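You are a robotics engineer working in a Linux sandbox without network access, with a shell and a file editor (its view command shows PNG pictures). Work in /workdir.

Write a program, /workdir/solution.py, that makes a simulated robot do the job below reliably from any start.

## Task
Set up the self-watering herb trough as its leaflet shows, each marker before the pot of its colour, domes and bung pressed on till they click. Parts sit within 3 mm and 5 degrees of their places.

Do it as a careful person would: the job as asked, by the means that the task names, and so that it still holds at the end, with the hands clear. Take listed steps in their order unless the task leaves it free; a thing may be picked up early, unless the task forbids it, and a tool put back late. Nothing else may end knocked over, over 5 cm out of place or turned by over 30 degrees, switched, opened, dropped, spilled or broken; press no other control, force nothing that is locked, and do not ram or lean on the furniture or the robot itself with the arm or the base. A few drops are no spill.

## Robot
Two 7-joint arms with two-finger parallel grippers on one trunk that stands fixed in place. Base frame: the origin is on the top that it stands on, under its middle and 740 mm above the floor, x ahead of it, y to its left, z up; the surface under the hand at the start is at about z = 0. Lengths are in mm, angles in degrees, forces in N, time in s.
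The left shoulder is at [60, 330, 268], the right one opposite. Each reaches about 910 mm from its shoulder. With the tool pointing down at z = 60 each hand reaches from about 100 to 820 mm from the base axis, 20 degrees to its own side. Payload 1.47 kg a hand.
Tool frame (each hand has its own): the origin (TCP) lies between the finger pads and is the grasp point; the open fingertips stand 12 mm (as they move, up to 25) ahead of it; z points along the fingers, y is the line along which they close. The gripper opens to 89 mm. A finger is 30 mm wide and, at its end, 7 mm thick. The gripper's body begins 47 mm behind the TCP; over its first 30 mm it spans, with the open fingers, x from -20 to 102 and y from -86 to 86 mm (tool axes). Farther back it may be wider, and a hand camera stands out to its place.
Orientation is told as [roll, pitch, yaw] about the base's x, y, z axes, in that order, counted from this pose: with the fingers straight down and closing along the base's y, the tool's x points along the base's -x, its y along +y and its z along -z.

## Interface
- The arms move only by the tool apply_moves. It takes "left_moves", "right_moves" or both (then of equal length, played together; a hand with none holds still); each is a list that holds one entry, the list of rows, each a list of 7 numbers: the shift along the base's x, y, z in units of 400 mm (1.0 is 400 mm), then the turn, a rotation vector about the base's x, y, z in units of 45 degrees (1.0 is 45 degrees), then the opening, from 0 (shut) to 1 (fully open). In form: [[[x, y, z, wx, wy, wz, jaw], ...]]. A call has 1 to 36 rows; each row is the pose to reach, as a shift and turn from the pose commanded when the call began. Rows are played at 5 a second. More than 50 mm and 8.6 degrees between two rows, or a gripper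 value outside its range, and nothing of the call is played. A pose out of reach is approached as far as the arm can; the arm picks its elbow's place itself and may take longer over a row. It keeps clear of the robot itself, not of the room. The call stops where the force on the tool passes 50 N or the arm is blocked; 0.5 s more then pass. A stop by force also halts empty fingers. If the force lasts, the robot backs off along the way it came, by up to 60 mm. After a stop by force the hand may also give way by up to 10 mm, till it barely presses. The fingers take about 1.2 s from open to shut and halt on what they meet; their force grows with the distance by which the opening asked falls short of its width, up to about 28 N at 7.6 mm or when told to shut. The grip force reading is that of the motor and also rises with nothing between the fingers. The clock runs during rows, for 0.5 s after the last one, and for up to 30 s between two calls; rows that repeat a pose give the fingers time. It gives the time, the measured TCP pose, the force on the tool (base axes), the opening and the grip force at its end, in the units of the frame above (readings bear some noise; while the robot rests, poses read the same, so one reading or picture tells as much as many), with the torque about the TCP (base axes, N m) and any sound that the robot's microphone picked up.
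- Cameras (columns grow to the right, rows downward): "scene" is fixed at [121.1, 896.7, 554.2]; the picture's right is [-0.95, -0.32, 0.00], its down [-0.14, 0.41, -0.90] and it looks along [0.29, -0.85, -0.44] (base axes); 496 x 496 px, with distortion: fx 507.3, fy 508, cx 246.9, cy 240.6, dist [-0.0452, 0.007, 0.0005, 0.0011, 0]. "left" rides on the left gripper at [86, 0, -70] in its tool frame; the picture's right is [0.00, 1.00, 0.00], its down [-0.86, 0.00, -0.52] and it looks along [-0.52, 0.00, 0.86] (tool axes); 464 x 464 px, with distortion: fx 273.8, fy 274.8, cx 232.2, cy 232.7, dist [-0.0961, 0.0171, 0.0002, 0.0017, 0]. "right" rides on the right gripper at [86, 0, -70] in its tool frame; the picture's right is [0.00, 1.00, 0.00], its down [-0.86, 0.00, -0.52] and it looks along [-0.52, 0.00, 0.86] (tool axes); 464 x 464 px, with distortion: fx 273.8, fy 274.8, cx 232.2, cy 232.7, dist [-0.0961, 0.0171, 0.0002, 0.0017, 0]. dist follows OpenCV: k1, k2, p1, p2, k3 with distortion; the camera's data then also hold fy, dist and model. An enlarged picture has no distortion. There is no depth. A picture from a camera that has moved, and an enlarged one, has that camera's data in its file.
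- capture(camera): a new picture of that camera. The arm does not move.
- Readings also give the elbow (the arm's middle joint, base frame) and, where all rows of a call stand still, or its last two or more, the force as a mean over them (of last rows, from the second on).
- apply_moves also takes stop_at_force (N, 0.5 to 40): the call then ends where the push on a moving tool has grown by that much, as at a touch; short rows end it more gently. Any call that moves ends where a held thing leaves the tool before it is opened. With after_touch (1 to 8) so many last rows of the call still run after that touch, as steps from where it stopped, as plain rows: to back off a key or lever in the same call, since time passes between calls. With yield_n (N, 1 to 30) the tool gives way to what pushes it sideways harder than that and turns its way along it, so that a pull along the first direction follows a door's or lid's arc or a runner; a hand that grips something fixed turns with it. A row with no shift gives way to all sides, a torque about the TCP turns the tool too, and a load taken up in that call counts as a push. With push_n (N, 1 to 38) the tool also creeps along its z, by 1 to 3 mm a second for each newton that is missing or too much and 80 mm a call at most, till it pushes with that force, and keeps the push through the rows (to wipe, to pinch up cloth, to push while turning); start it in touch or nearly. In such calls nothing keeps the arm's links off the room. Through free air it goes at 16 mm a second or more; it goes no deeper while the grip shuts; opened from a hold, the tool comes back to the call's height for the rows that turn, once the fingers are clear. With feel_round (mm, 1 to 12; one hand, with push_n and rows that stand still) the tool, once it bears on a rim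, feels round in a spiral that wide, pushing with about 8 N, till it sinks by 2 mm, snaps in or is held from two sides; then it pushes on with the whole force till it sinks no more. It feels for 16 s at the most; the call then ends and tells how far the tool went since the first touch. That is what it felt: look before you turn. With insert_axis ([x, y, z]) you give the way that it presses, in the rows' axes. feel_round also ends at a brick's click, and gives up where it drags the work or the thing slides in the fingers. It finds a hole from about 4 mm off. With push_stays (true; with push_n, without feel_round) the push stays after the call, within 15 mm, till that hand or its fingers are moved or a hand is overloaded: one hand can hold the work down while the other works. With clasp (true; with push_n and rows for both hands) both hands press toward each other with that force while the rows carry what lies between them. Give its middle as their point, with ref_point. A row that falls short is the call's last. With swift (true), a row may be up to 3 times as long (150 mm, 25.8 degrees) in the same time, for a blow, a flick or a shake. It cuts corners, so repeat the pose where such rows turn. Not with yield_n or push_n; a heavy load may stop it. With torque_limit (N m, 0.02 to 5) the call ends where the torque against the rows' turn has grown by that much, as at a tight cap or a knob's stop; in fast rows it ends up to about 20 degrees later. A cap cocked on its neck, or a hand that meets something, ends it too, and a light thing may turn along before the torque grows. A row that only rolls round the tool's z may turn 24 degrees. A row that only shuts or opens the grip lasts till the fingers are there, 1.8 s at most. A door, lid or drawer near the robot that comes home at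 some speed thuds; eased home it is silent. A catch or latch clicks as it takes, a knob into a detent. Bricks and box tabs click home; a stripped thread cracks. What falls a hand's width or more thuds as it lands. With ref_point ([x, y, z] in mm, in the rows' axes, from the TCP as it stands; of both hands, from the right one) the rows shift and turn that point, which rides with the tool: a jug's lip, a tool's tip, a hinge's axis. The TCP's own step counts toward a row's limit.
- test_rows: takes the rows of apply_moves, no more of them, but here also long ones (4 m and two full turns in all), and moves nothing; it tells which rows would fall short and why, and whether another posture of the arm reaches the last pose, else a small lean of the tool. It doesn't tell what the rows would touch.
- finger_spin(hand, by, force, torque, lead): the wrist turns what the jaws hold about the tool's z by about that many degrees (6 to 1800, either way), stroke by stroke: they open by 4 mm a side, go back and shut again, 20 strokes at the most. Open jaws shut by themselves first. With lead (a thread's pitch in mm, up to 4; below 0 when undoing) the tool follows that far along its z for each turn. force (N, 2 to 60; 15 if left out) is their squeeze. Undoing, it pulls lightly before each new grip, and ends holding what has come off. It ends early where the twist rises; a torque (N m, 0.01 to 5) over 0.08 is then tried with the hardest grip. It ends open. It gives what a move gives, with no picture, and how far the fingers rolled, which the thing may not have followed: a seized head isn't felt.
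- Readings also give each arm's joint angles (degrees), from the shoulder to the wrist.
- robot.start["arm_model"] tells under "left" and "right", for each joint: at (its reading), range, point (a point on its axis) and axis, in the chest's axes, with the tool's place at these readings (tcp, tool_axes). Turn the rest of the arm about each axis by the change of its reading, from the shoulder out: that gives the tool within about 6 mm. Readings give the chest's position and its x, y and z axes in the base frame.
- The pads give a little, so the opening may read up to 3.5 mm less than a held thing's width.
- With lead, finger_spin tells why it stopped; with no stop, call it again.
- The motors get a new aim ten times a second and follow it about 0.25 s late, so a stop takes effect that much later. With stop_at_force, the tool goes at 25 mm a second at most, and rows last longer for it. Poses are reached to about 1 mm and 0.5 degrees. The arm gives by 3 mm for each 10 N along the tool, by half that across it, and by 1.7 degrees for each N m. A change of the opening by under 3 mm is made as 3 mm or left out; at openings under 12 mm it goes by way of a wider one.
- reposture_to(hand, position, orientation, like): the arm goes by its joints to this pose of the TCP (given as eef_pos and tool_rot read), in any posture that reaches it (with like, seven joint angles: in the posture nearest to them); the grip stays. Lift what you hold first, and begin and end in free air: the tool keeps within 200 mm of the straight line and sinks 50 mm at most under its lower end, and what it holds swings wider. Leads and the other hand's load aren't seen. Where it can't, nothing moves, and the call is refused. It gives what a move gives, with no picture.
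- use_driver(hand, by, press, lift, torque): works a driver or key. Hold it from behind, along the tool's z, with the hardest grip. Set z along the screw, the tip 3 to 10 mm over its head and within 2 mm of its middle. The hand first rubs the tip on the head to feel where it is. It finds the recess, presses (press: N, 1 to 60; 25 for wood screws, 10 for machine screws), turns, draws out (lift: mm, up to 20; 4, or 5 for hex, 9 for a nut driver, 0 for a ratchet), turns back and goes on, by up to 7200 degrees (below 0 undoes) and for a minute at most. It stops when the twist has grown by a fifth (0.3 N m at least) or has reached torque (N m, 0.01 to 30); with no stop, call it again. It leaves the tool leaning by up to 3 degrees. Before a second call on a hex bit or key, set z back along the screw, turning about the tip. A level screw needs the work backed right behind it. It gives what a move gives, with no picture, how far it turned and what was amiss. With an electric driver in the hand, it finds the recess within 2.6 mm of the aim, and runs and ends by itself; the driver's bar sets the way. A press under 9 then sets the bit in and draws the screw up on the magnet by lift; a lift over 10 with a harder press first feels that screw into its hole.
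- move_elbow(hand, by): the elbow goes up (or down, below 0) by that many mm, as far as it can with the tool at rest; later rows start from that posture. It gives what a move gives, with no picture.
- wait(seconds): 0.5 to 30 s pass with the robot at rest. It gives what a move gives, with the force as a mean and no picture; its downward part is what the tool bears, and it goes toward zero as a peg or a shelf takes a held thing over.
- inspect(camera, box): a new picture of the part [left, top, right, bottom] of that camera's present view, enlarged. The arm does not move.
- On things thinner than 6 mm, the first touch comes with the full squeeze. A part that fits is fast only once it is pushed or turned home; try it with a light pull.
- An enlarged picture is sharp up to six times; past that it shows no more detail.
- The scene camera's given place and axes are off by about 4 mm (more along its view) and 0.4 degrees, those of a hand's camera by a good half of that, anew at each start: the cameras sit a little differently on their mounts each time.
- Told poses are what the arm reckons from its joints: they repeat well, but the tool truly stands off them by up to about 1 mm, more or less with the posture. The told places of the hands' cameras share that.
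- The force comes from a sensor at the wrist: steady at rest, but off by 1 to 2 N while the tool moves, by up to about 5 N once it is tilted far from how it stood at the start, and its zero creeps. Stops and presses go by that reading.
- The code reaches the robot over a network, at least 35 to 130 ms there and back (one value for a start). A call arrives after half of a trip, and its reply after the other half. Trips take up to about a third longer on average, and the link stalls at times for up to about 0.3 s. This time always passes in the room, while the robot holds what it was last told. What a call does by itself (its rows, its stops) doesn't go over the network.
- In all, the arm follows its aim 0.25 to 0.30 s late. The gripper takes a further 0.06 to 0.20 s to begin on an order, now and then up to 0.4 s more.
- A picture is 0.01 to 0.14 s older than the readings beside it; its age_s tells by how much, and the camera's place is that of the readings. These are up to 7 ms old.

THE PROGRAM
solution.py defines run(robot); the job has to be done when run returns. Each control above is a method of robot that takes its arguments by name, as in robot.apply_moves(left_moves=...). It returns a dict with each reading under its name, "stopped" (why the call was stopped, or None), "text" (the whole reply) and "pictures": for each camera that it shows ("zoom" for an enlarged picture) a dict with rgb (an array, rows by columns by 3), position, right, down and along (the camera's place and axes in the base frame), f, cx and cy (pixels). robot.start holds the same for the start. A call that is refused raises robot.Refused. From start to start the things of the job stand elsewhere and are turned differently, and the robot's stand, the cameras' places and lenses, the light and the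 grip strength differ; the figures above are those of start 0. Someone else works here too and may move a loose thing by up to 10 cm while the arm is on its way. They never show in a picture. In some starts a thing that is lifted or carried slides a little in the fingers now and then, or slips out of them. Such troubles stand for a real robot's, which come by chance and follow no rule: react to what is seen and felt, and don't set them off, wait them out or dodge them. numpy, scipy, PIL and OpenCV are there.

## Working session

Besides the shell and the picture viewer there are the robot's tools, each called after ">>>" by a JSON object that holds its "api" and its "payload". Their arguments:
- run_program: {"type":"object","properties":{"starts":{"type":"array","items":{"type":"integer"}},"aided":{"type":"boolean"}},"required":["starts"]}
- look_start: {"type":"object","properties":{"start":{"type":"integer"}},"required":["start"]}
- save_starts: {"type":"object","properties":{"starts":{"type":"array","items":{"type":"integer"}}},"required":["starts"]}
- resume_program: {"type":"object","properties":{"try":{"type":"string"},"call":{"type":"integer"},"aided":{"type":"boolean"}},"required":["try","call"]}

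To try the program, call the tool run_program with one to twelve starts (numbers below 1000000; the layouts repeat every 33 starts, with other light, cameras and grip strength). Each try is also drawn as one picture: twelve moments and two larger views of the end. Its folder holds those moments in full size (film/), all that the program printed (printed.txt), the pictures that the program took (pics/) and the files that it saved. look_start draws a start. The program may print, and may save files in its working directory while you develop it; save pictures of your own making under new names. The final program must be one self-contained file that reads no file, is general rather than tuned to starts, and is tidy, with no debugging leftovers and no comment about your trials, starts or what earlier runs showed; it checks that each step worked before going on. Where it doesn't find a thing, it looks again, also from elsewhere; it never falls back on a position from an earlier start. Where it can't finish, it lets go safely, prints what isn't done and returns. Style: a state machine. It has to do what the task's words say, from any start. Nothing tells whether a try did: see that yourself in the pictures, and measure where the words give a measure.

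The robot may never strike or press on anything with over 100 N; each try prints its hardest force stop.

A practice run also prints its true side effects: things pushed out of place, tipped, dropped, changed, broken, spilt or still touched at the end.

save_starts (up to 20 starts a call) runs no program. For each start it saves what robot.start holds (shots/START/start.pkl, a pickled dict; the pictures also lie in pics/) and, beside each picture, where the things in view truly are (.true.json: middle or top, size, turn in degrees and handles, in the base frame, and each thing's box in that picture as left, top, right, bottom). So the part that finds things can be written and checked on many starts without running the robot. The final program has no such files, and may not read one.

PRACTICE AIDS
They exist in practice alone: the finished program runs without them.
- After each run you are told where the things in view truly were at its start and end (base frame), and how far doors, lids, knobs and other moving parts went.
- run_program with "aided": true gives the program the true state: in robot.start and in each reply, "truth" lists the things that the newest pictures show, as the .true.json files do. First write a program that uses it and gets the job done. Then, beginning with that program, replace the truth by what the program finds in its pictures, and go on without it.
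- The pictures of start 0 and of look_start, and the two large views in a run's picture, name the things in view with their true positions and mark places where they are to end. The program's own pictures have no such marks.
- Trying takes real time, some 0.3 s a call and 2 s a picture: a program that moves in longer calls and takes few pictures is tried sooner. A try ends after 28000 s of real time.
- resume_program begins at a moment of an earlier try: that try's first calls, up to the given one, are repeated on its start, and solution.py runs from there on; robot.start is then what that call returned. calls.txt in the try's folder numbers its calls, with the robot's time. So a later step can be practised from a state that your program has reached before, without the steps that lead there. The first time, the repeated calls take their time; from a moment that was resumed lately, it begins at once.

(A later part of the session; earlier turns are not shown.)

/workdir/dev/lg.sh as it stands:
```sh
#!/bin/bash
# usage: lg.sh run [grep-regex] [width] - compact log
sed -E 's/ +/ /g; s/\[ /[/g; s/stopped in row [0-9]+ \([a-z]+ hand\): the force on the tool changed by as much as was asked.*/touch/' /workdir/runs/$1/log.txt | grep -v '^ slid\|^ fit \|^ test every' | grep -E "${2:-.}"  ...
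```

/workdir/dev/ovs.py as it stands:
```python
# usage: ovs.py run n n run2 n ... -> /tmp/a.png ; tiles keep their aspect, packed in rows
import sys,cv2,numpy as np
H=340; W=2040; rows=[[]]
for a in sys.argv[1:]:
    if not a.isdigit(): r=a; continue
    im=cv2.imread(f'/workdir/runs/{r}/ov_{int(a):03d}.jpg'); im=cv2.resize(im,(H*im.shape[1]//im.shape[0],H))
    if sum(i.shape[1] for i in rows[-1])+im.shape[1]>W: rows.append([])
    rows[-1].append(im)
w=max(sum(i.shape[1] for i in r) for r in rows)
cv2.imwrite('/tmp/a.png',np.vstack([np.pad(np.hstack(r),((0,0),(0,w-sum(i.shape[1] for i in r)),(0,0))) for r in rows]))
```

```bash
cd /workdir; cat src/10_geom.py src/20_shapes.py src/30_vision.py
```

```text
import functools
import itertools
import re
from collections import Counter
from dataclasses import dataclass, replace

import cv2
import numpy as np
from scipy.spatial.transform import Rotation

# ---------------------------------------------------------------- poses (4 x 4; mm, degrees)

UP = np.array([0.0, 0.0, 1.0])


def pose(xyz=(0, 0, 0), rot=None):
    T = np.eye(4)
    T[:3, 3] = xyz
    if rot is not None:
        T[:3, :3] = rot
    return T


def rotvec(v):
    return Rotation.from_rotvec(np.asarray(v, float), degrees=True).as_matrix()


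def turn_between(a, b):
    """Rotation vector, in base axes, that turns pose a into pose b."""
    return Rotation.from_matrix(b[:3, :3] @ a[:3, :3].T).as_rotvec(degrees=True)


def standing(x, y, z=0.0, yaw=0.0):
    return pose((x, y, z), rotvec((0, 0, yaw)))


def moved(T, shift=(0, 0, 0), turn=(0, 0, 0), pivot=(0, 0, 0)):
    """T shifted along the base axes and turned about a point given in its own frame."""
    rot = rotvec(turn) @ T[:3, :3]
    return pose(T[:3, 3] + shift + (T[:3, :3] - rot) @ pivot, rot)


def raised(T, dz):
    return moved(T, (0, 0, dz))


def inv(T):
    return pose(-T[:3, :3].T @ T[:3, 3], T[:3, :3].T)


def apply(T, points):
    return np.asarray(points, float) @ T[:3, :3].T + T[:3, 3]


def norm(v):
    return np.linalg.norm(v, axis=-1)


def unit(v):
    return v / (norm(v)[..., None] + 1e-12)


def wrap(angle, period=360.0):
    return (angle + period / 2) % period - period / 2


def heading(v):
    return np.degrees(np.arctan2(v[1], v[0]))


def yaw_of(T):
    return heading(T[:3, 0])


def tilt_of(T):
    return np.degrees(np.arccos(np.clip(T[2, 2], -1, 1)))


def gap(a, b):
    """Level distance between two poses."""
    return norm(a[:2, 3] - b[:2, 3])


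# ---------------------------------------------------------------- shapes
# An outline is an array of rows [point, tangent] in the shape's own frame.

def line(a, b, step=2.0):
    a, b = np.array(a, float), np.array(b, float)
    n = max(2, int(norm(b - a) / step))
    points = a + (np.arange(n)[:, None] + 0.5) / n * (b - a)
    return np.c_[points, np.tile(unit(b - a), (n, 1))]


def ring(x, y, z, radius, step=2.0):
    t = np.linspace(0, 2 * np.pi, max(16, int(2 * np.pi * radius / step)), endpoint=False)
    c, s, o = np.cos(t), np.sin(t), np.zeros_like(t)
    return np.c_[x + radius * c, y + radius * s, z + o, -s, c, o]


def frame(x, y, z, length, width, corner=0.0, step=2.0):
    a, b = length / 2, width / 2
    sides = []
    for s in (-1, 1):
        sides.append(line((x - a + corner, y + s * b, z), (x + a - corner, y + s * b, z), step))
        sides.append(line((x + s * a, y - b + corner, z), (x + s * a, y + b - corner, z), step))
    return np.vstack(sides)


def box_points(low, high, step):
    """A grid of points through a box."""
    ticks = [np.linspace(a, b, int(np.ceil((b - a) / step)) + 1) for a, b in zip(low, high)]
    return np.array(list(itertools.product(*ticks)))


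def behind_boxes(points, eye, boxes):
    """Which points are hidden from the eye by boxes given as (low corner, high corner)."""
    ray = eye - points
    ray = np.where(np.abs(ray) < 1e-9, 1e-9, ray)
    hidden = np.zeros(len(points), bool)
    for low, high in boxes:
        a, b = (np.array(low) - points) / ray, (np.array(high) - points) / ray
        enter, leave = np.minimum(a, b).max(1), np.maximum(a, b).min(1)
        hidden |= (enter < leave) & (leave > 0) & (enter < 1)
    return hidden


class Blocky:
    """A shape with fixed edges; its boxes hide the edges behind them."""

    def __init__(self, edges, boxes=()):
        self.edges = np.vstack([np.zeros((0, 6)), *edges])
        self.boxes = [(np.array(low) + 0.3, np.array(high) - 0.3) for low, high in boxes]

    def outline(self, eye):
        return self.edges[~self.hides(self.edges[:, :3], eye)]

    def hides(self, points, eye):
        return behind_boxes(points, eye, self.boxes)


class Round:
    """A solid turned about z. Its profile lists (radius, height) from the foot upward."""

    def __init__(self, profile, rings=(), flanks=None, step=1.5):
        self.r, self.z = np.array(profile, float).T
        self.z = self.z + 1e-4 * np.arange(len(self.z))
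        self.edges = np.vstack([ring(0, 0, z, r, step) for r, z in list(profile) + list(rings)])
        self.flanks = flanks or [p for p in zip(profile, profile[1:]) if p[1][1] - p[0][1] > 4]
        self.step = step

    def outline(self, eye):
        parts = [self.edges]
        for (r0, z0), (r1, z1) in self.flanks:
            at_eye = r0 + (r1 - r0) * (eye[2] - z0) / (z1 - z0)
            if abs(at_eye) < 0.95 * norm(eye[:2]):
                for side in (-1, 1):
                    t = np.arctan2(eye[1], eye[0]) + side * np.arccos(at_eye / norm(eye[:2]))
                    c, s = np.cos(t), np.sin(t)
                    parts.append(line((r0 * c, r0 * s, z0), (r1 * c, r1 * s, z1), self.step))
        edges = np.vstack(parts)
        return edges[~self.hides(edges[:, :3], eye)]

    def hides(self, points, eye):
        way = np.geomspace(0.7, 90, 24)[:, None, None] * unit(eye - points) + points
        radius = np.interp(way[..., 2], self.z, self.r, left=-1, right=-1)
        return (norm(way[..., :2]) < radius - 0.15).any(0)


class Group:
    """Several shapes, each given with its pose in the group's frame."""

    def __init__(self, members):
        self.members = members

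    def outline(self, eye):
        parts = []
        for shape, T in self.members:
            edges = shape.outline(apply(inv(T), eye))
            parts.append(np.c_[apply(T, edges[:, :3]), edges[:, 3:] @ T[:3, :3].T])
        edges = np.vstack(parts)
        return edges[~hidden_by(self.members, edges[:, :3], eye)]


def hidden_by(screens, points, eye):
    """Which points are hidden from the eye by shapes given with their poses."""
    hidden = np.zeros(np.shape(points)[:-1], bool)
    for shape, T in screens:
        back = inv(T)
        hidden |= shape.hides(apply(back, points), apply(back, eye))
    return hidden


# ---------------------------------------------------------------- pictures and shape fitting

SWELL = 0.1     # blur and glare make a thing look wider or narrower by about this much


class View:
    """A picture and the pose of its camera (x right, y down, z along the view)."""

    def __init__(self, picture, camera, screens=()):
        self.picture, self.rgb = picture, picture["rgb"]
        self.camera, self.eye = camera, camera[:3, 3]
        self.focal = np.array([picture["f"], picture.get("fy", picture["f"])])
        self.centre = np.array([picture["cx"], picture["cy"]]) - 0.5
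        self.dist = np.array(picture.get("dist", np.zeros(5)), float)
        self.screens = list(screens)
        self.size = np.array(self.rgb.shape[1::-1])
        self.level = (self.rgb / (np.median(self.rgb) + 25)).astype(np.float32)
        self.soft = cv2.GaussianBlur(self.level, (0, 0), 0.8)
        self.cache = {}

    def seen_from(self, camera):
        return View(self.picture, camera)

    def behind(self, screens):
        """The same view with more shapes, given with their poses, that hide what is behind them."""
        return View(self.picture, self.camera, self.screens + screens)

    def project(self, points):
        local = (points - self.eye) @ self.camera[:3, :3]
        depth = np.maximum(local[..., 2], 1e-3)
        u, v = np.clip(local[..., 0] / depth, -3, 3), np.clip(local[..., 1] / depth, -3, 3)
        if self.dist.any():
            k1, k2, p1, p2, k3 = self.dist
            r2 = u * u + v * v
            g = 1 + r2 * (k1 + r2 * (k2 + r2 * k3))
            u, v = (u * g + 2 * p1 * u * v + p2 * (r2 + 2 * u * u),
                    v * g + p1 * (r2 + 2 * v * v) + 2 * p2 * u * v)
        return np.stack([u, v], -1) * self.focal + self.centre

    def on_level(self, pixels, z):
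        """The points at height z that these pixels show."""
        flat = (np.array(pixels, float).reshape(-1, 1, 2) - self.centre) / self.focal
        flat = cv2.undistortPoints(flat, np.eye(3), self.dist)[:, 0]
        rays = np.c_[flat, np.ones(len(flat))] @ self.camera[:3, :3].T
        return self.eye + rays * ((z - self.eye[2]) / np.minimum(rays[:, 2], -1e-3))[:, None]

    def scale(self, points):
        """Pixels to a millimetre."""
        return self.focal[0] / np.maximum((points - self.eye) @ self.camera[:3, 2], 1.0)

    def shows(self, points, margin=3):
        uv = self.project(points)
        inside = ((uv > margin) & (uv < self.size - 1 - margin)).all(-1)
        return inside & ~hidden_by(self.screens, points, self.eye)

    def edge_field(self, blur):
        """Per pixel the edge's doubled direction, of length 1 where the edge is strong."""
        if blur not in self.cache:
            tone = cv2.GaussianBlur(np.log(self.level + 0.17), (0, 0), blur)
            gx, gy = (cv2.Sobel(tone, cv2.CV_32F, *d) * (blur / 8) for d in ((1, 0), (0, 1)))
            xx, xy, yy = (gx * gx).sum(2), (gx * gy).sum(2), (gy * gy).sum(2)
            self.cache[blur] = np.dstack([xx - yy, 2 * xy]) / (xx + yy + 0.035 ** 2)[..., None]
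        return self.cache[blur]

    def trace(self, shape, T):
        """The shape's visible edge points (base frame), their pixels and their normals."""
        edges = shape.outline(apply(inv(T), self.eye))
        points, tangents = apply(T, edges[:, :3]), edges[:, 3:] @ T[:3, :3].T
        seen = self.shows(points)
        points, tangents = points[seen], tangents[seen]
        uv = self.project(points)
        along = unit(self.project(points + 0.1 * tangents) - uv)
        return points, uv, np.c_[-along[:, 1], along[:, 0]]


def sample(image, uv, outside=cv2.BORDER_CONSTANT):
    """Image values at an (n, m, 2) array of pixels."""
    return cv2.remap(image, uv.astype(np.float32), None, cv2.INTER_LINEAR, borderMode=outside)


def agreement(view, shape, T, shifts, slack, most=240):
    """For each shift of the shape the mean agreement of its outline with the picture's edges."""
    points, uv, normals = view.trace(shape, T)
    if len(points) < 12:
        return np.zeros(len(shifts)), 0
    keep = np.linspace(0, len(points) - 1, min(len(points), most)).astype(int)
    points, (nx, ny) = points[keep], normals[keep].T
    blur = float(np.clip(np.round(slack * np.median(view.scale(points)) * 2) / 2, 0.7, 6))
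    found = sample(view.edge_field(blur), view.project(points + shifts[:, None]))
    return (found[..., 0] * (nx * nx - ny * ny) + found[..., 1] * (2 * nx * ny)).mean(1), len(uv)


def search(views, shape, starts, reach, step, axes=((1, 0, 0), (0, 1, 0))):
    """The best pose among the starts and their shifts on a grid, short ones first, and its score."""
    counts = np.ceil(np.broadcast_to(reach, len(axes)) / step)
    ticks = [np.arange(-n, n + 1) * step for n in counts]
    shifts = np.array(list(itertools.product(*ticks))) @ np.array(axes, float)
    best, best_score = starts[0], -1.0
    for T in starts:
        scores, counts = zip(*(agreement(v, shape, T, shifts, 0.45 * step) for v in views))
        total = np.array(counts) @ np.array(scores) / max(sum(counts), 1) - 0.004 * norm(shifts)
        if total.max() > best_score:
            best, best_score = moved(T, shifts[total.argmax()]), total.max()
    return best, best_score


def match(views, shape, T, slack=0.8):
    """How well the shape's outline lies on the pictures' edges, up to 1."""
    return search(views, shape, [T], 0, slack)[1]


def nearest_edges(view, uv, normals, reach):
    """Along each normal the offset (pixels) of the strongest edge near by, and whether one is."""
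    t = np.arange(-np.ceil(reach) - 1.5, np.ceil(reach) + 1.6, 0.5)
    strip = sample(view.soft, uv[:, None] + t[:, None] * normals[:, None], cv2.BORDER_REPLICATE)
    slope, t = norm(strip[:, 2:] - strip[:, :-2]), t[1:-1]
    peak = (slope[:, 1:-1] >= slope[:, :-2]) & (slope[:, 1:-1] > slope[:, 2:])
    worth = peak * np.sqrt(slope[:, 1:-1]) * np.exp(-0.7 * (t[1:-1] / reach) ** 2)
    rows, k = np.arange(len(uv)), worth.argmax(1) + 1
    a, b, c = slope[rows, k - 1], slope[rows, k], slope[rows, k + 1]
    offset = t[k] + 0.25 * np.clip((a - c) / np.minimum(a - 2 * b + c, -1e-9), -2, 2)
    return offset, peak[rows, k - 1] & (b > 0.018)


def refine(views, shape, start, loose, reaches=(2.0, 1.2, 0.8, 0.6, 0.5), prior=None, axes=None,
           pivot=(0, 0, 0)):
    """Fits the shape's pose to the pictures' edges.

    loose tells how far the pose may lie from the prior: three shifts of the shape's pivot and three
    turns about it, along the given axes. Returns the pose and the share of the outline found.
    """
    prior = start if prior is None else prior
    axes = np.eye(3) if axes is None else axes
    stiffness = np.diag(1 / np.maximum([*loose, SWELL], 1e-3) ** 2)
    T, share = start, 0.0
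    for reach in reaches:
        rows, misses, spans, total = [], [], [], 0
        for view in views:
            points, uv, normals = view.trace(shape, T)
            if len(points) < 6:
                continue
            scale = np.median(view.scale(points))
            span = max(reach * scale, 1.2)
            offset, found = nearest_edges(view, uv, normals, span)
            pull = np.stack([((view.project(points + 0.1 * a) - uv) * normals).sum(1) * 10
                             for a in axes.T], 1)
            lever = np.cross((points - apply(T, pivot)) @ axes, pull) * np.pi / 180
            outward = unit(apply(inv(T), points) * (1, 1, 0)) @ T[:3, :3].T @ axes
            rows.append(np.c_[pull, lever, (outward * pull).sum(1)][found] / scale)
            misses.append(offset[found] / scale)
            spans.append(np.full(found.sum(), span / scale))
            total += len(points)
        if sum(map(len, misses)) < 8:
            return T, 0.0
        J, miss, span = np.vstack(rows), np.concatenate(misses), np.concatenate(spans)
        away = np.r_[(apply(T, pivot) - apply(prior, pivot)) @ axes, turn_between(prior, T) @ axes, 0]
        step = np.zeros(7)
        for _ in range(5):
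            weight = 1 / (1 + ((miss - J @ step) / (0.3 * span)) ** 2)
            weight *= min(1.0, 60 / len(miss)) / (0.2 * span) ** 2
            step = np.linalg.solve((J.T * weight) @ J + stiffness,
                                   (J.T * weight) @ miss - stiffness @ away)
        T = moved(T, axes @ step[:3], axes @ step[3:6], pivot)
        share = (np.abs(miss - J @ step) < 0.6 * span).sum() / total
    return T, share
```

```bash
cd /workdir; dev/lg.sh 035_start8 '.' 220 | grep -n -B32 -A8 '#145' | cut -c1-220
```

```text
396- sight dome #129 at [360.1 121.4 95.6] d [0.2 1.3 1.5] [0.1 -0. -0. ] sc 0.71 sh 0.74 TRUE err [0.1 0.3 -1.9] tilt 0.2/0
397- off dome [-0.4 1.2 1.5] tilt 0.1 TRUE err [0.1 0.3 -1.9] tilt 0.2/0
398- r 3034.4 n7 {'stop_at_force': 4} err [-0.1 0.2 6.2] [-0.2 0.1 0. ] F [-0.2 -0.7 1. ] op 0.0 22.9 touch
399- r 3036.7 n6 {'push_n': 15} err [0.8 0.8 -1. ] [0.2 -0.2 0. ] F [-2.2 -3.5 15.1] op 0.0 21.5 heard: snap
400- r 3038.4 n3 err [-0.9 -1.6 -8.5] [-0.2 0.2 -0. ] F [-0.1 -0.6 0.5] op 0.0 22.4
401- sight deck #130 at [345.4 96. 39.9] d [0. -0.6 -0.1] [0. -0.2 -0.5] sc 0.73 sh 0.70 TRUE err [0.3 0. -0.1] tilt 0.2/0
402- sight marker #131 at [308.5 199.2 46.9] d [0.1 0. -1. ] [0.1 0.1 -0.1] sc 0.85 sh 0.92 TRUE err [0.4 0.1 -1.1] tilt 0.2/0
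403- off marker [0. 0.4 -0.2] tilt 0.4 TRUE err [0.6 0.1 -0.3] tilt 0.3/0
404- sight deck #132 at [345.6 96.3 39.1] d [0.1 0.2 -0.9] [0.1 -0.4 0.1] sc 0.72 sh 0.66 TRUE err [0.5 0.3 -0.9] tilt 0.4/0
405- sight dome #133 at [362. 197.7 94.5] d [-0.2 -0. 0.1] [0. 0.3 0. ] sc 0.76 sh 0.81 TRUE err [-0.1 -0.4 -2. ] tilt 0.1/0
406- off dome [0.1 0. 0.1] tilt 0.3 TRUE err [-0.1 -0.4 -2. ] tilt 0.1/0
407- sight deck #134 at [346.2 96.8 39.9] d [0.3 0.5 -0.1] [-0.1 -0.1 0.7] sc 0.68 sh 0.64 TRUE err [1.1 0.9 -0.1] tilt 0.1/0
408- sight dome #135 at [360.3 120.8 94.5] d [-0.1 0.1 -0.4] [0.1 0. 0. ] sc 0.71 sh 0.80 TRUE err [0.3 -0.2 -2. ] tilt 0.0/0
409- off dome [0. -0.1 -0.4] tilt 0.1 TRUE err [0.3 -0.2 -2. ] tilt 0.0/0
410- sight deck #136 at [346.2 96.4 39.8] d [0. -0.4 -0.2] [0. 0.4 -0.7] sc 0.85 sh 0.86 TRUE err [1.3 0.3 -0.2] tilt 0.4/0
411- sight marker #137 at [304.9 43.6 47.2] d [0.1 0.1 -0.8] [0.1 -0.5 0.1] sc 0.86 sh 0.98 TRUE err [0.9 0.6 -0.8] tilt 0.2/0
412- off marker [-0. 0. -0.1] tilt 0.3 TRUE err [1. 0.6 -0.1] tilt 0.2/0
413- sight deck #138 at [345.8 96. 38.2] d [-0.2 -0.4 -1.8] [-0.3 0.2 0.1] sc 0.77 sh 0.78 TRUE err [0.8 0. -1.8] tilt 0.4/0
414- sight bung #139 at [321.7 -19.4 38.8] d [-0. 0. -0.2] [0.2 -0.1 -0. ] sc 0.88 sh 0.95 TRUE err [-0.3 -0.4 -1.2] tilt 0.2/0
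415- off bung [-0. -0. -0.2] tilt 0.2 TRUE err [-0.3 -0.4 -1.2] tilt 0.2/0
416- sight deck #140 at [345.5 96.1 38.4] d [-0.1 0.3 -1.6] [-0.1 -0.2 0. ] sc 0.59 sh 0.71 TRUE err [0.5 0.1 -1.6] tilt 0.2/0
417- sight float #141 at [370.1 -23.4 6.5] d [0.6 -0.8 -0.2] [-1.4 2.7 -0. ] sc 0.81 sh 0.97 TRUE err [2. 0.7 -2.1] tilt 3.0/174
418- off float [-0.8 3.6 -0.3] tilt 3.1 TRUE err [2. 0.7 -2.1] tilt 3.0/174
419- sight deck #142 at [346.1 95.8 38.8] d [0.5 -0.2 -1.2] [0.1 -0. -0.2] sc 0.64 sh 0.68 TRUE err [1.1 -0.2 -1.2] tilt 0.1/0
420- sight float #143 at [371.3 -21.9 6.6] d [1.7 1. -0.1] [-0.4 1.9 0. ] sc 0.62 sh 0.65 TRUE err [2.7 1.4 -2. ] tilt 1.9/174
421- off float [-1.6 3.7 -0.1] tilt 1.9 TRUE err [2.7 1.4 -2. ] tilt 1.9/174
422- >>> review -> choose t=3066.4
423-== float t=3066.4 right cost 0.59 w 12 lean 0 polar [440. 44. -1.] [436. 45. -16.] sp 28 G [0. 0. 88.5] slant 2 q [11. -7. 34. 123. 4. 63. 102.]
424- sight float #144 at [366.3 -23. 6.8] d [-5. -1.1 0.3] [-0.8 3.2 0. ] sc 0.75 sh 0.89 TRUE err [-0. 0.9 -1.8] tilt 5.1/174
425- there float 0.79
426- r 3078.4 n1 {'stop_at_force': 8} err [-0.2 0.1 0.4] [0.4 -0.1 -0.1] F [-0.3 -0.6 0.6] op 27.9 0.1
427- LYING level float [372.0, -22.0, 121.0] 175
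428: held float #145 at [368.1 -23.1 77.3] d [-0. -0.9 0.5] [-0.7 0. 0.1] sc 0.79 sh 0.92 TRUE err [-0.1 0.3 -1.3] tilt 5.3/175
429- LYING level float [369.0, -23.0, 210.0] 180
430- sight deck #146 at [344.9 96.2 38.9] d [-1.3 0.3 -1.1] [0.1 0.3 0.1] sc 0.87 sh 0.94 TRUE err [-0.1 0.2 -1.1] tilt 0.3/0
431- held float #147 at [369.2 -23. 167. ] d [-0.2 -0.9 0.5] [-0.6 0.2 -0. ] sc 0.74 sh 0.94 TRUE err [0.4 -0.1 -0.5] tilt 0.3/180
432- held float #148 at [368.4 -22.4 53.7] d [-0.1 -0.7 0.5] [-0.5 0. -0. ] sc 0.72 sh 0.88 TRUE err [-0.5 0.4 -0.8] tilt 0.3/180
433- sight deck #149 at [345. 96. 39.2] d [0.3 -0.4 -0.8] [0.1 0.1 -0. ] sc 0.82 sh 0.84 TRUE err [0. -0. -0.8] tilt 0.1/0
434- r 3094.5 n22 {'stop_at_force': 11} err [0.8 0.4 5.1] [0.2 0.1 0. ] F [-0.3 -0.6 1.1] op 12.0 24.6 touch
435- in [0.7 0.7 0.1]
436- sight deck #150 at [345.3 96.2 39.2] d [0.4 0.2 -0.8] [0.1 0.2 0.1] sc 0.86 sh 0.90 TRUE err [0.4 0.2 -0.8] tilt 0.2/0
```

```bash
cd /workdir; dev/lg.sh 035_start10 '.' 240 | grep -A45 'study marker #85\|#86 ' | head -70
```

```text
 study marker #86 near [189.8 -104.7 1.8] -> [190.3 -104.7 1.7] TRUE err [1.3 0.3 -0.3] tilt 89.3/90 tilt 89
 >>> lay_aside -> choose t=1948.3
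== thyme marker t=1987.3 left cost 2.08 w 12 lean 89 polar [458. -72. 72.] RAISE sp 23 G [0. -22. 9.3] slant 0 q [-43. -14. -1. 103. -0. 91. 1.]
 sight marker #87 at [214.5 -104.2 1.1] d [0.3 0.4 -0.3] [-0. 0.2 0.3] sc 0.93 sh 1.00 TRUE err [1.5 0.5 -0.5] tilt 89.1/90
 there marker 0.95
 l 2000.5 n2 {'stop_at_force': 5} err [0.2 -0.3 2.6] [0. 0.1 0.1] F [-0.7 0.4 0.5] op 22.7 0.1 touch
 >>> take -> back_off t=2004.5
 study marker #88 near [190.5 -104.5 1.5] -> [190. -95.7 2. ] TRUE err [1. -0.7 0. ] tilt 88.4/90 tilt 88
 >>> back_off -> choose t=2037.8
== thyme marker t=2076.7 right cost 2.13 w 12 lean 88 polar [276. 58. -58.] RAISE sp 23 G [0. -22. 9.6] slant 0 q [-44. -14. -1. 103. -0. 90. 0.]
 sight marker #89 at [214.6 -95. 1.4] d [0.7 0.7 0. ] [0.3 -1. 0.2] sc 0.93 sh 1.00 TRUE err [1.6 -0.1 -0.4] tilt 89.5/90
 there marker 0.94
 r 2087.2 n2 {'stop_at_force': 5} err [0.7 0.5 2.2] [0. 0.2 -0.2] F [0.3 -0.1 1.2] op 22.7 0.1 touch
 >>> take -> back_off t=2090.7
 study marker #90 near [190.6 -95.1 1.6] -> [189.5 -103.9 1.9] TRUE err [0.5 0.1 -0.1] tilt 88.8/90 tilt 89
 >>> back_off -> choose t=2108.2
== thyme marker t=2149.1 left cost 4.97 w 12 lean 79 polar [456. -72. 72.] RAISE sp 23 G [0. 24. 13.7] slant 10 q [-40. -14. -4. 103. -1. 91. 1.]
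 sight marker #91 at [214.2 -103.7 1.6] d [0.7 0. 0.2] [-0.2 -0.5 0.2] sc 0.94 sh 1.00 TRUE err [1.2 0.1 -0.1] tilt 89.3/90
 there marker 0.96
 l 2164.6 n2 {'stop_at_force': 5} err [-0.4 -0.6 2.2] [0.3 -0. 0.2] F [-0.1 1.3 0.5] op 22.7 0.1 touch
 >>> lift -> offer t=2170.7
 offered marker #92 at [283.8 -18.3 321.8] d [-5.4 -6.4 1. ] [-11.3 2.2 0.1] sc 0.60 sh 0.00 TRUE err [-4.5 -1.5 0.3] tilt 11.7/1
== thyme marker t=2202.5 right cost 12.90 w 46 lean -12 polar [389. 55. -9.] [280. 34. -29.] sp 62 G [-0. -4.9 54.4] slant 7 q [-43. -14. -1. 103. -0. 91. 0.]
 sight marker #93 at [287.5 -15.7 319.8] d [3.8 2.6 -2. ] [4. 0.1 1.2] sc 0.60 sh 0.59 TRUE err [-0.8 -0.6 -1.4] tilt 7.7/1
 there marker 0.62
 r 2212.8 n1 {'stop_at_force': 8} err [0.5 0.1 -0.2] [0.1 -0. -0.2] F [-0.2 -0.1 0.5] op 62.4 0.1
 held marker #94 at [289.7 -9. 389.6] d [1.8 4. 0.1] [7. -4.2 -0.4] sc 0.89 sh 0.96 TRUE err [-0.3 0.2 -1.4] tilt 2.4/1
 sight deck #95 at [334.3 -116.8 39.5] d [1.5 -0.6 -0.5] [0.1 -0.2 -0.1] sc 0.83 sh 0.83 TRUE err [0.3 -0.8 -0.5] tilt 0.2/0
 held marker #96 at [297.7 -173.2 134.3] d [0.2 0.3 0.3] [0.6 0.1 -0.5] sc 0.86 sh 0.97 TRUE err [0.7 -0.5 -0.7] tilt 0.8/1
 held marker #97 at [298.4 -173.8 67.7] d [0.3 0.2 0.5] [0.5 0.3 -0.7] sc 0.89 sh 0.99 TRUE err [0.5 0.2 -0.3] tilt 0.2/1
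 sight deck #98 at [334.4 -116.8 39.6] d [-0. -0. -0.4] [0.1 -0.1 -0. ] sc 0.78 sh 0.82 TRUE err [0.4 -0.8 -0.4] tilt 0.1/0
 r 2237.8 n11 {'stop_at_force': 11} err [1. 1. 4.9] [0. 0.3 -0.1] F [-0.2 -0.3 1. ] op 46.5 22.8 touch
 in [0.7 1. -0.1]
 MARKER thyme marker [299.0, -173.0, 72.0] 2 None
 sight deck #99 at [334.3 -116.6 39.7] d [-0.2 0.1 -0.3] [0.1 -0.1 0. ] sc 0.58 sh 0.58 TRUE err [0.2 -0.6 -0.3] tilt 0.1/0
 sight marker #100 at [298.8 -173.1 47.7] d [0.1 0.5 0.2] [-0. 1.6 -0.7] sc 0.86 sh 0.96 TRUE err [0.4 -0.1 -0.3] tilt 1.5/2
 off marker [-0.4 1. -0.1] tilt 1.8 TRUE err [0.2 -0.2 -0.5] tilt 1.7/2
== dome t=2248.3 right cost 0.55 w 16 lean 0 polar [398. -25. -5.] [422. 48. 1.] sp 32 G [0. 0. 75.5] slant 0 q [-44. -14. -1. 103. -0. 90. 0.]
 sight dome #101 at [419.7 -498.6 -0.5] d [-0.1 0.2 -0.5] [-0. -0. -0.] sc 0.68 sh 0.82 TRUE err [0.7 0.4 -1. ] tilt 0.0/0
 there dome 0.70
 r 2255.3 n1 {'stop_at_force': 8} err [-0.4 0.3 -0.3] [-0.2 0.1 0.1] F [0. -0.2 0.5] op 32.5 0.0
 held dome #102 at [419.6 -498.8 69.9] d [-0.1 0.1 0.1] [0. -0. -0.] sc 0.61 sh 0.79 TRUE err [0.8 0.3 -0.6] tilt 0.5/1
 DROP at [443.3 -149.7 151.8]
 r 2265.3 n1 err [-0.1 0. 0.3] [-0.1 -0.1 -0.2] F [0. -0.3 0.3] op 40.9 0.1 heard: thud
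 >>> carry -> check_grip t=2267.2
 >>> check_grip -> recover t=2268.4
```

```bash
cd /workdir; for r in runs/02[2-9]* runs/03*; do [ -f $r/log.txt ] && echo $(basename $r) $(grep 'off float' $r/log.txt | sed -E 's/.*\] tilt ([0-9.]+) TRUE.* tilt [0-9.]+\/([0-9]+).*/\1:\2/'); done; dev/lg.sh 035_start8 'float|==|DROP' 160 | head -60
```

```text
022_start108 1.1:0 0.8:0
022_start114 1.5:1
022_start116 1.3:0
022_start117 2.0:1 0.3:0
022_start118 1.7:1 2.3:3
022_start119 1.2:0 1.0:0 1.1:0
022_start120 2.1:2 1.0:1
022_start121 1.0:0 1.7:0
022_start122 1.0:1 1.7:0
022_start123 0.9:0 1.5:0
022_start124 1.0:0
022_start125 1.2:0 1.4:0
024_start116
025_start117 1.0:0 0.3:0
025_start126 0.8:0 2.1:0
025_start127 1.2:0 1.3:0
025_start128 0.6:0
025_start129
025_start130 1.6:0 1.3:0
027_start0
027_start1
027_start3
028_start10
028_start17
028_start34
028_start35
028_start4
028_start8
029_start116 0.3:0
030_start128
031_start128 1.1:0
033_start32 1.3:1 1.8:0 1.8:0
034_start0
034_start1 1.1:0
034_start3 0.6:0 1.5:0
035_start0 0.8:0 1.1:0
035_start10 1.2:1 1.4:1
035_start3 0.8:180 1.0:180
035_start8 1.1:179 3.1:174 1.9:174 1.0:180 1.2:180
 stock True trough(346,95,-91) deck(481,74,-90) leaflet(652,90,-91) basilpot(549,396,-0) mintpot(440,485,-0) thymepot(352,373,-0) dome(357,-168,-0) dome(423,-27
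== deck t=47.8 right cost 1.40 w 54 lean 0 polar [611. 45. 121.] [540. 56. 107.] sp 70 G [-24. 14. 31.6] slant 0 q [-28. -34. 2. 119. 1. 95. -1.]
== wick t=110.7 left cost 0.66 w 14 lean 10 polar [180. 28. 2.] [334. -24. 7.] sp 30 G [3.8 2.2 79.2] slant 10 q [-44. -14. -1. 103. -0. 91. 0.]
== wick t=137.0 left cost 1.02 w 14 lean 10 polar [157. 12. 3.] [371. -35. 3.] sp 30 G [4.3 1.1 79.2] slant 10 q [-9. -14. 30. 142. 10. 61. -2.]
 DROP at [366.1 153. 112. ]
 stock False trough(346,95,-91) leaflet(651,85,-91) basilpot(549,396,-0) mintpot(440,485,-0) thymepot(352,373,-0) dome(358,-168,-0) dome(423,-274,-0) dome(243,-
 stock True trough(345,95,-91) leaflet(651,85,-91) basilpot(549,396,-0) mintpot(441,485,0) thymepot(352,373,0) dome(422,-273,-0) dome(357,-166,-0) dome(243,-332
== wick t=294.1 left cost 1.23 w 14 lean 10 polar [148. -7. 7.] [372. -35. 4.] sp 30 G [4.4 0. 79.2] slant 10 q [-43. -14. -1. 103. -0. 91. 0.]
 stock False trough(346,95,-91) leaflet(652,86,-91) basilpot(550,396,-0) mintpot(440,485,-0) thymepot(352,373,-0) dome(423,-274,0) dome(357,-168,-0) dome(243,-3
 stock True trough(345,95,-91) leaflet(652,85,-91) basilpot(550,396,-0) mintpot(440,485,-0) thymepot(352,373,0) dome(422,-273,-0) dome(357,-166,0) dome(243,-331
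 stock False trough(346,95,-91) leaflet(652,84,-91) basilpot(549,396,-0) mintpot(441,485,-0) thymepot(352,373,-0) dome(357,-169,-0) dome(423,-274,-0) dome(243,-
 stock False trough(346,95,-91) leaflet(652,84,-91) basilpot(549,396,-0) mintpot(441,485,-0) thymepot(352,373,0) dome(422,-273,-0) dome(357,-166,0) dome(243,-33
 stock False trough(346,95,-91) leaflet(652,85,-91) basilpot(549,396,-0) mintpot(440,485,-0) thymepot(352,373,-0) dome(358,-168,-0) dome(423,-274,-0) dome(243,-
 stock False trough(345,95,-91) leaflet(652,89,-91) basilpot(549,396,-0) mintpot(440,485,-0) thymepot(352,373,-0) dome(422,-273,-0) dome(357,-167,-0) dome(243,-
 stock False trough(346,95,-91) leaflet(652,85,-91) basilpot(549,396,-0) mintpot(440,485,-0) thymepot(353,373,-0) dome(358,-168,0) dome(423,-274,-0) dome(243,-3
 stock False trough(346,95,-91) leaflet(652,89,-91) basilpot(549,396,-0) mintpot(441,485,-0) thymepot(352,373,0) dome(422,-274,-0) dome(357,-167,0) dome(243,-33
== float t=921.6 left cost 0.94 w 12 lean 10 polar [156. -26. -4.] [475. -49. 2.] sp 28 G [3.8 -2.2 90.2] slant 10 q [-45. -14. -0. 103. 0. 91. 0.]
 sight float #30 at [195.3 263.9 4.9] d [-0.8 0.9 -0.1] [0. 0.3 -0. ] sc 0.88 sh 0.97 TRUE err [0.5 -0.2 -0.6] tilt 0.3/0
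 there float 0.77
 held float #31 at [196.3 263.1 75.6] d [0.2 -0.2 0.1] [-0.1 0.1 0. ] sc 0.78 sh 0.94 TRUE err [1.4 -0.8 0.1] tilt 0.1/0
 DROP at [340.3 68.7 96.8]
 LYING level float [509.0, 41.0, 6.0] 90
 study float #32 near [356.5 24.6 142.4] ->
 stock True trough(346,95,-91) leaflet(652,89,-91) basilpot(549,396,-0) mintpot(440,485,-0) thymepot(352,373,-0) dome(358,-168,-0) dome(423,-274,-0) dome(243,-3
== float t=1005.9 right cost 0.86 w 12 lean 0 polar [602. 37. 128.] [436. 45. -1.] sp 28 G [0. 0. 88.5] slant 0 q [-28. -34. 2. 119. 1. 95. -1.]
 sight float #33 at [544.3 32.5 5. ] d [3.6 -0.3 0. ] [-0.3 1.2 0. ] sc 0.10 sh 0.31 TRUE err [36.2 -8.3 41.5] tilt 1.3/90
 sight float #34 at [550.4 30.4 5.2] d [9.7 -2.5 0.2] [-1.1 2.2 0. ] sc 0.20 sh 0.32 TRUE err [43. -9.8 41.7] tilt 2.5/90
 stock True trough(346,95,-91) leaflet(652,85,-91) basilpot(549,396,-0) mintpot(441,485,-0) thymepot(352,373,-0) dome(357,-168,0) dome(423,-274,-0) dome(243,-33
== float t=1069.4 left cost 0.66 w 12 lean 0 polar [511. -35. 5.] [470. -49. 2.] sp 28 G [0. 0. 88.5] slant 0 q [-27. -34. 1. 119. 1. 95. -1.]
 sight float #35 at [479. 34.4 4.9] d [0.4 -3.5 -0.1] [-1.1 0.1 0. ] sc 0.06 sh 0.14 TRUE err [-29.9 -5.8 41.4] tilt 1.1/90
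 sight float #36 at [493.7 36.9 4.5] d [15. -1. -0.5] [1.7 2.1 0. ] sc 0.16 sh 0.26 TRUE err [-13.7 -5.4 41. ] tilt 2.8/90
 study float #37 near [478.7 37.8 47.5] -> [510.5 40.4 10. ] TRUE err [1.5 -0.6 4. ] tilt 84.3/90 tilt 84
== float t=1237.4 right cost 0.20 w 12 lean 84 polar [573. 40. 133.] RAISE sp 23 G [-3.8 20.5 30.1] slant 0 q [-43. -14. -2. 103. -0. 91. 0.]
 sight float #38 at [465.5 44.5 8.1] d [-3. -0.7 2.3] [0.1 1.2 1.3] sc 0.65 sh 0.79 TRUE err [-1.3 -0.4 5.4] tilt 85.5/90
 there float 0.63
 LYING level float [290.0, 11.0, 346.0] 176
 offered float #39 at [292. 8.6 303.1] d [-1.5 1.6 0.7] [-3.5 -3. 11.9] sc 0.80 sh 0.00 TRUE err [-0.2 0.1 -0.5] tilt 4.5/176
== float t=1285.6 left cost 0.58 w 12 lean 0 polar [389. -54. -5.] [470. -49. 3.] sp 28 G [0. 0. 88.5] slant 4 q [11. -14. 31. 87. 8. 105. -62.]
 sight float #40 at [292. 8.4 303.3] d [-0. -0.3 0.2] [-0. -0.2 0. ] sc 0.80 sh 0.95 TRUE err [-0.4 -0.1 -0.4] tilt 4.6/176
 there float 0.74
 LYING level float [288.0, 12.0, 416.0] 176
 held float #41 at [290.6 9.9 373.6] d [-0. -0.3 0.5] [-0. 0.1 -0. ] sc 0.79 sh 0.93 TRUE err [0.3 0.5 -0. ] tilt 4.6/176
 LYING level float [368.0, -24.0, 145.0] 180
 held float #43 at [369.7 -23.9 102.9] d [-0.1 -0.1 0.2] [-0.1 0. -0. ] sc 0.85 sh 0.97 TRUE err [1.5 0. 0.4] tilt 0.3/180
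 LYING level float [369.0, -24.0, 99.0] 180
 held float #44 at [370.8 -23.5 56.9] d [0.1 -0.5 0.6] [-0.1 0.1 -0. ] sc 0.79 sh 0.94 TRUE err [1.6 0.4 0.4] tilt 0.2/180
 LYING level float [369.0, -23.0, 51.0] 179
 sight float #47 at [369. -21.5 7.6] d [-1.8 1.1 0. ] [0.8 0.8 -0. ] sc 0.79 sh 0.89 TRUE err [0.7 1. -1. ] tilt 1.2/179
 off float [0.3 -0.9 -0. ] tilt 1.1 TRUE err [0.7 1. -1. ] tilt 1.2/179
== bung t=1332.4 right cost 1.84 w 32 lean 0 polar [477. 19. -19.] [407. 50. -51.] sp 48 G [0. 0. 35.9] slant 0 q [-43. -13. -2. 103. -0. 91. 0.]
 DROP at [354.8 -38.1 139.1]
== bung t=1402.7 left cost 0.34 w 24 lean 90 polar [424. -52. -94.] RAISE sp 35 G [-2.1 17.2 -8.5] slant 0 q [-46. -14. 0. 103. 0. 90. -0.]
== bung t=1449.1 right cost 2.88 w 32 lean -12 polar [398. 54. -7.] [405. 50. -66.] sp 48 G [1.3 -5. 37.9] slant 12 q [13. -16. 30. 94. 8. 100. -61.]
== basil pot t=1509.2 left cost 0.56 w 60 lean 0 polar [494. 8. 7.] [331. -24. 7.] sp 76 G [0. 0. 51.9] slant 0 q [-41. -14. -4. 103. -1. 91. 1.]
== mint pot t=1535.9 left cost 0.53 w 60 lean 0 polar [411. 22. -7.] [367. -35. -25.] sp 76 G [0. 0. 51.9] slant 0 q [-3. -25. 25. 148. 13. 56. -3.]
 DROP at [418.9 213.7 176.8]
== mint pot t=1606.2 left cost 0.52 w 49.5 lean 88 polar [433. -10. 160.] RAISE sp 60.5 G [0.6 12.9 10.5] slant 15 q [-40. -14. -4. 103. -1. 91. 1.]
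== mint pot t=1643.9 right cost 1.30 w 60 lean 0 polar [404. 54. -6.] [542. 56. 4.] sp 76 G [0. 0. 51.9] slant 1 q [10. -12. 33. 84. 7. 106. -61.]
== thyme pot t=1693.3 left cost 0.48 w 60 lean 0 polar [295. 8. 7.] [414. -44. -17.] sp 76 G [0. 0. 51.9] slant 0 q [-43. -14. -1. 103. -0. 91. 0.]
 DROP at [355.1 51.5 153.6]
```

```bash
cd /workdir; pkill -f 'free -m'; ls runs/035_start0 | grep -v '^ov_' | head -20; ls runs/035_start0/film | head -20; grep -h LYING runs/035_start*/log.txt | awk '{print}' | grep -v 'float' | sed -E 's/ +/ /g' | awk -F'[][,]' '$4<130' | head -60
```

```text
calls.txt
film
film.png
log.pkl
log.txt
moves.pkl
pics
printed.txt
solution.py
00_0s.png
01_40s.png
02_81s.png
03_131s.png
04_214s.png
05_303s.png
06_431s.png
07_607s.png
08_842s.png
09_986s.png
10_1164s.png
11_1297s.png
 LYING wick stick [346.0, 57.0, 62.0] 103
 LYING basil seedling pot [546.0, 468.0, 29.0] 79
 LYING thyme seedling pot [724.0, 401.0, 29.0] 79
 LYING mint marker [311.0, -153.0, 55.0] 75
 LYING thyme marker [282.0, -501.0, 2.0] 90
 LYING thyme marker [189.0, -105.0, 2.0] 90
 LYING seedling dome [256.0, -250.0, 27.0] 117
 LYING wick stick [368.0, 142.0, 62.0] 76
 LYING wick stick [365.0, 151.0, 61.0] 79
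 LYING wick stick [351.0, 31.0, 89.0] 180
 LYING wick stick [353.0, 31.0, 42.0] 180
 LYING wick stick [353.0, 29.0, 42.0] 178
 LYING wick stick [348.0, 85.0, 55.0] 90
 LYING filler bung [337.0, 7.0, 64.0] 90
 LYING mint seedling pot [508.0, 237.0, 29.0] 79
 LYING thyme seedling pot [744.0, -250.0, 29.0] 79
 LYING mint marker [234.0, 89.0, 94.0] 180
 LYING mint marker [306.0, 131.0, 88.0] 180
 LYING mint marker [235.0, 88.0, 24.0] 180
 LYING seedling dome [405.0, -87.0, 26.0] 131
 LYING seedling dome [394.0, 459.0, 26.0] 133
```

View /workdir/runs/035_start0/film.png

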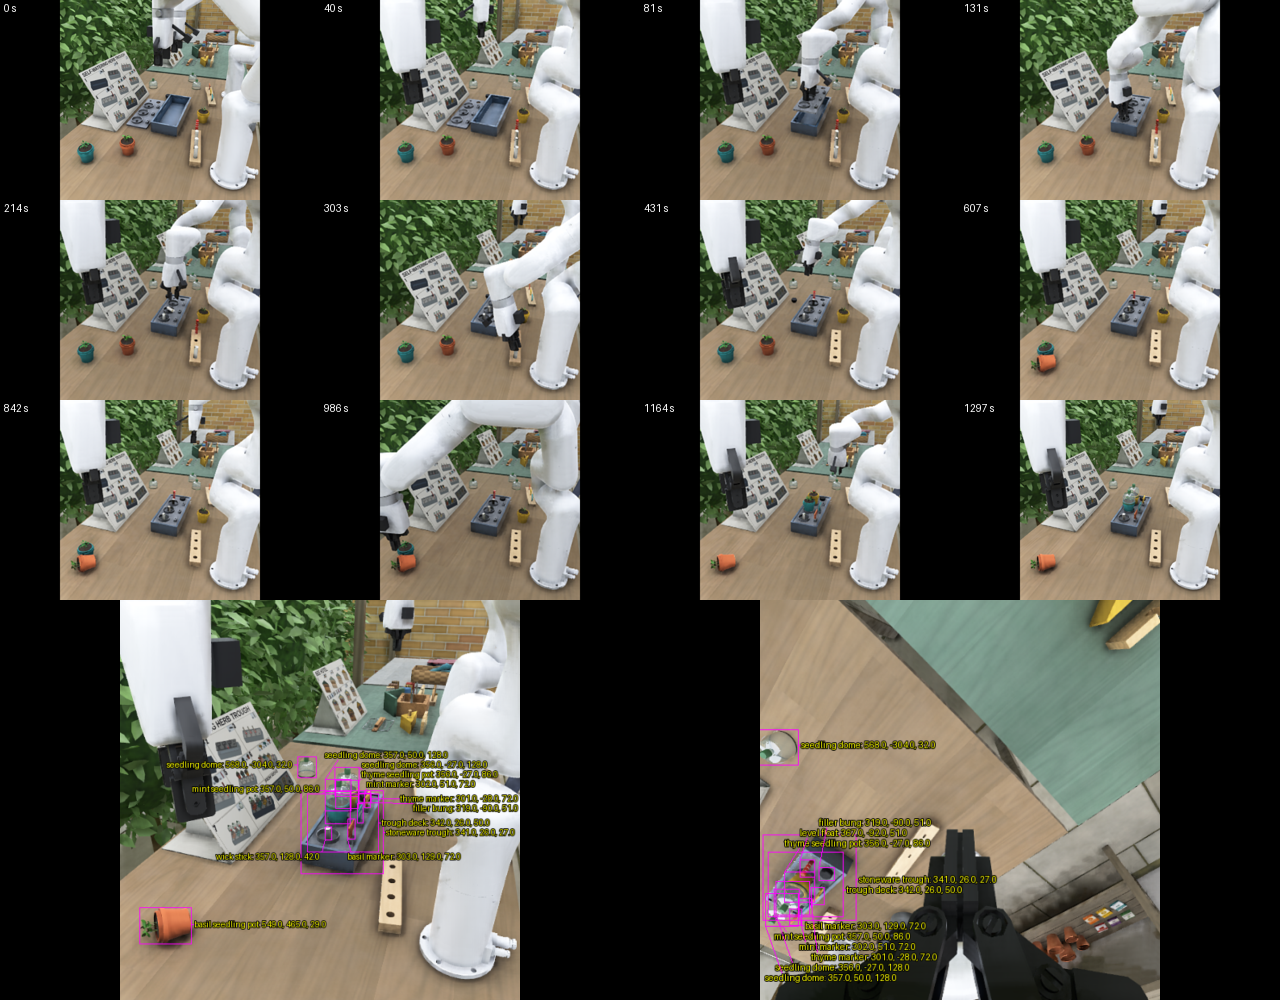

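```bash
cd /workdir; python3 dev/ovs.py 035_start0 62 035_start8 17 27 90 035_start10 74
```

```text
(no output)
```

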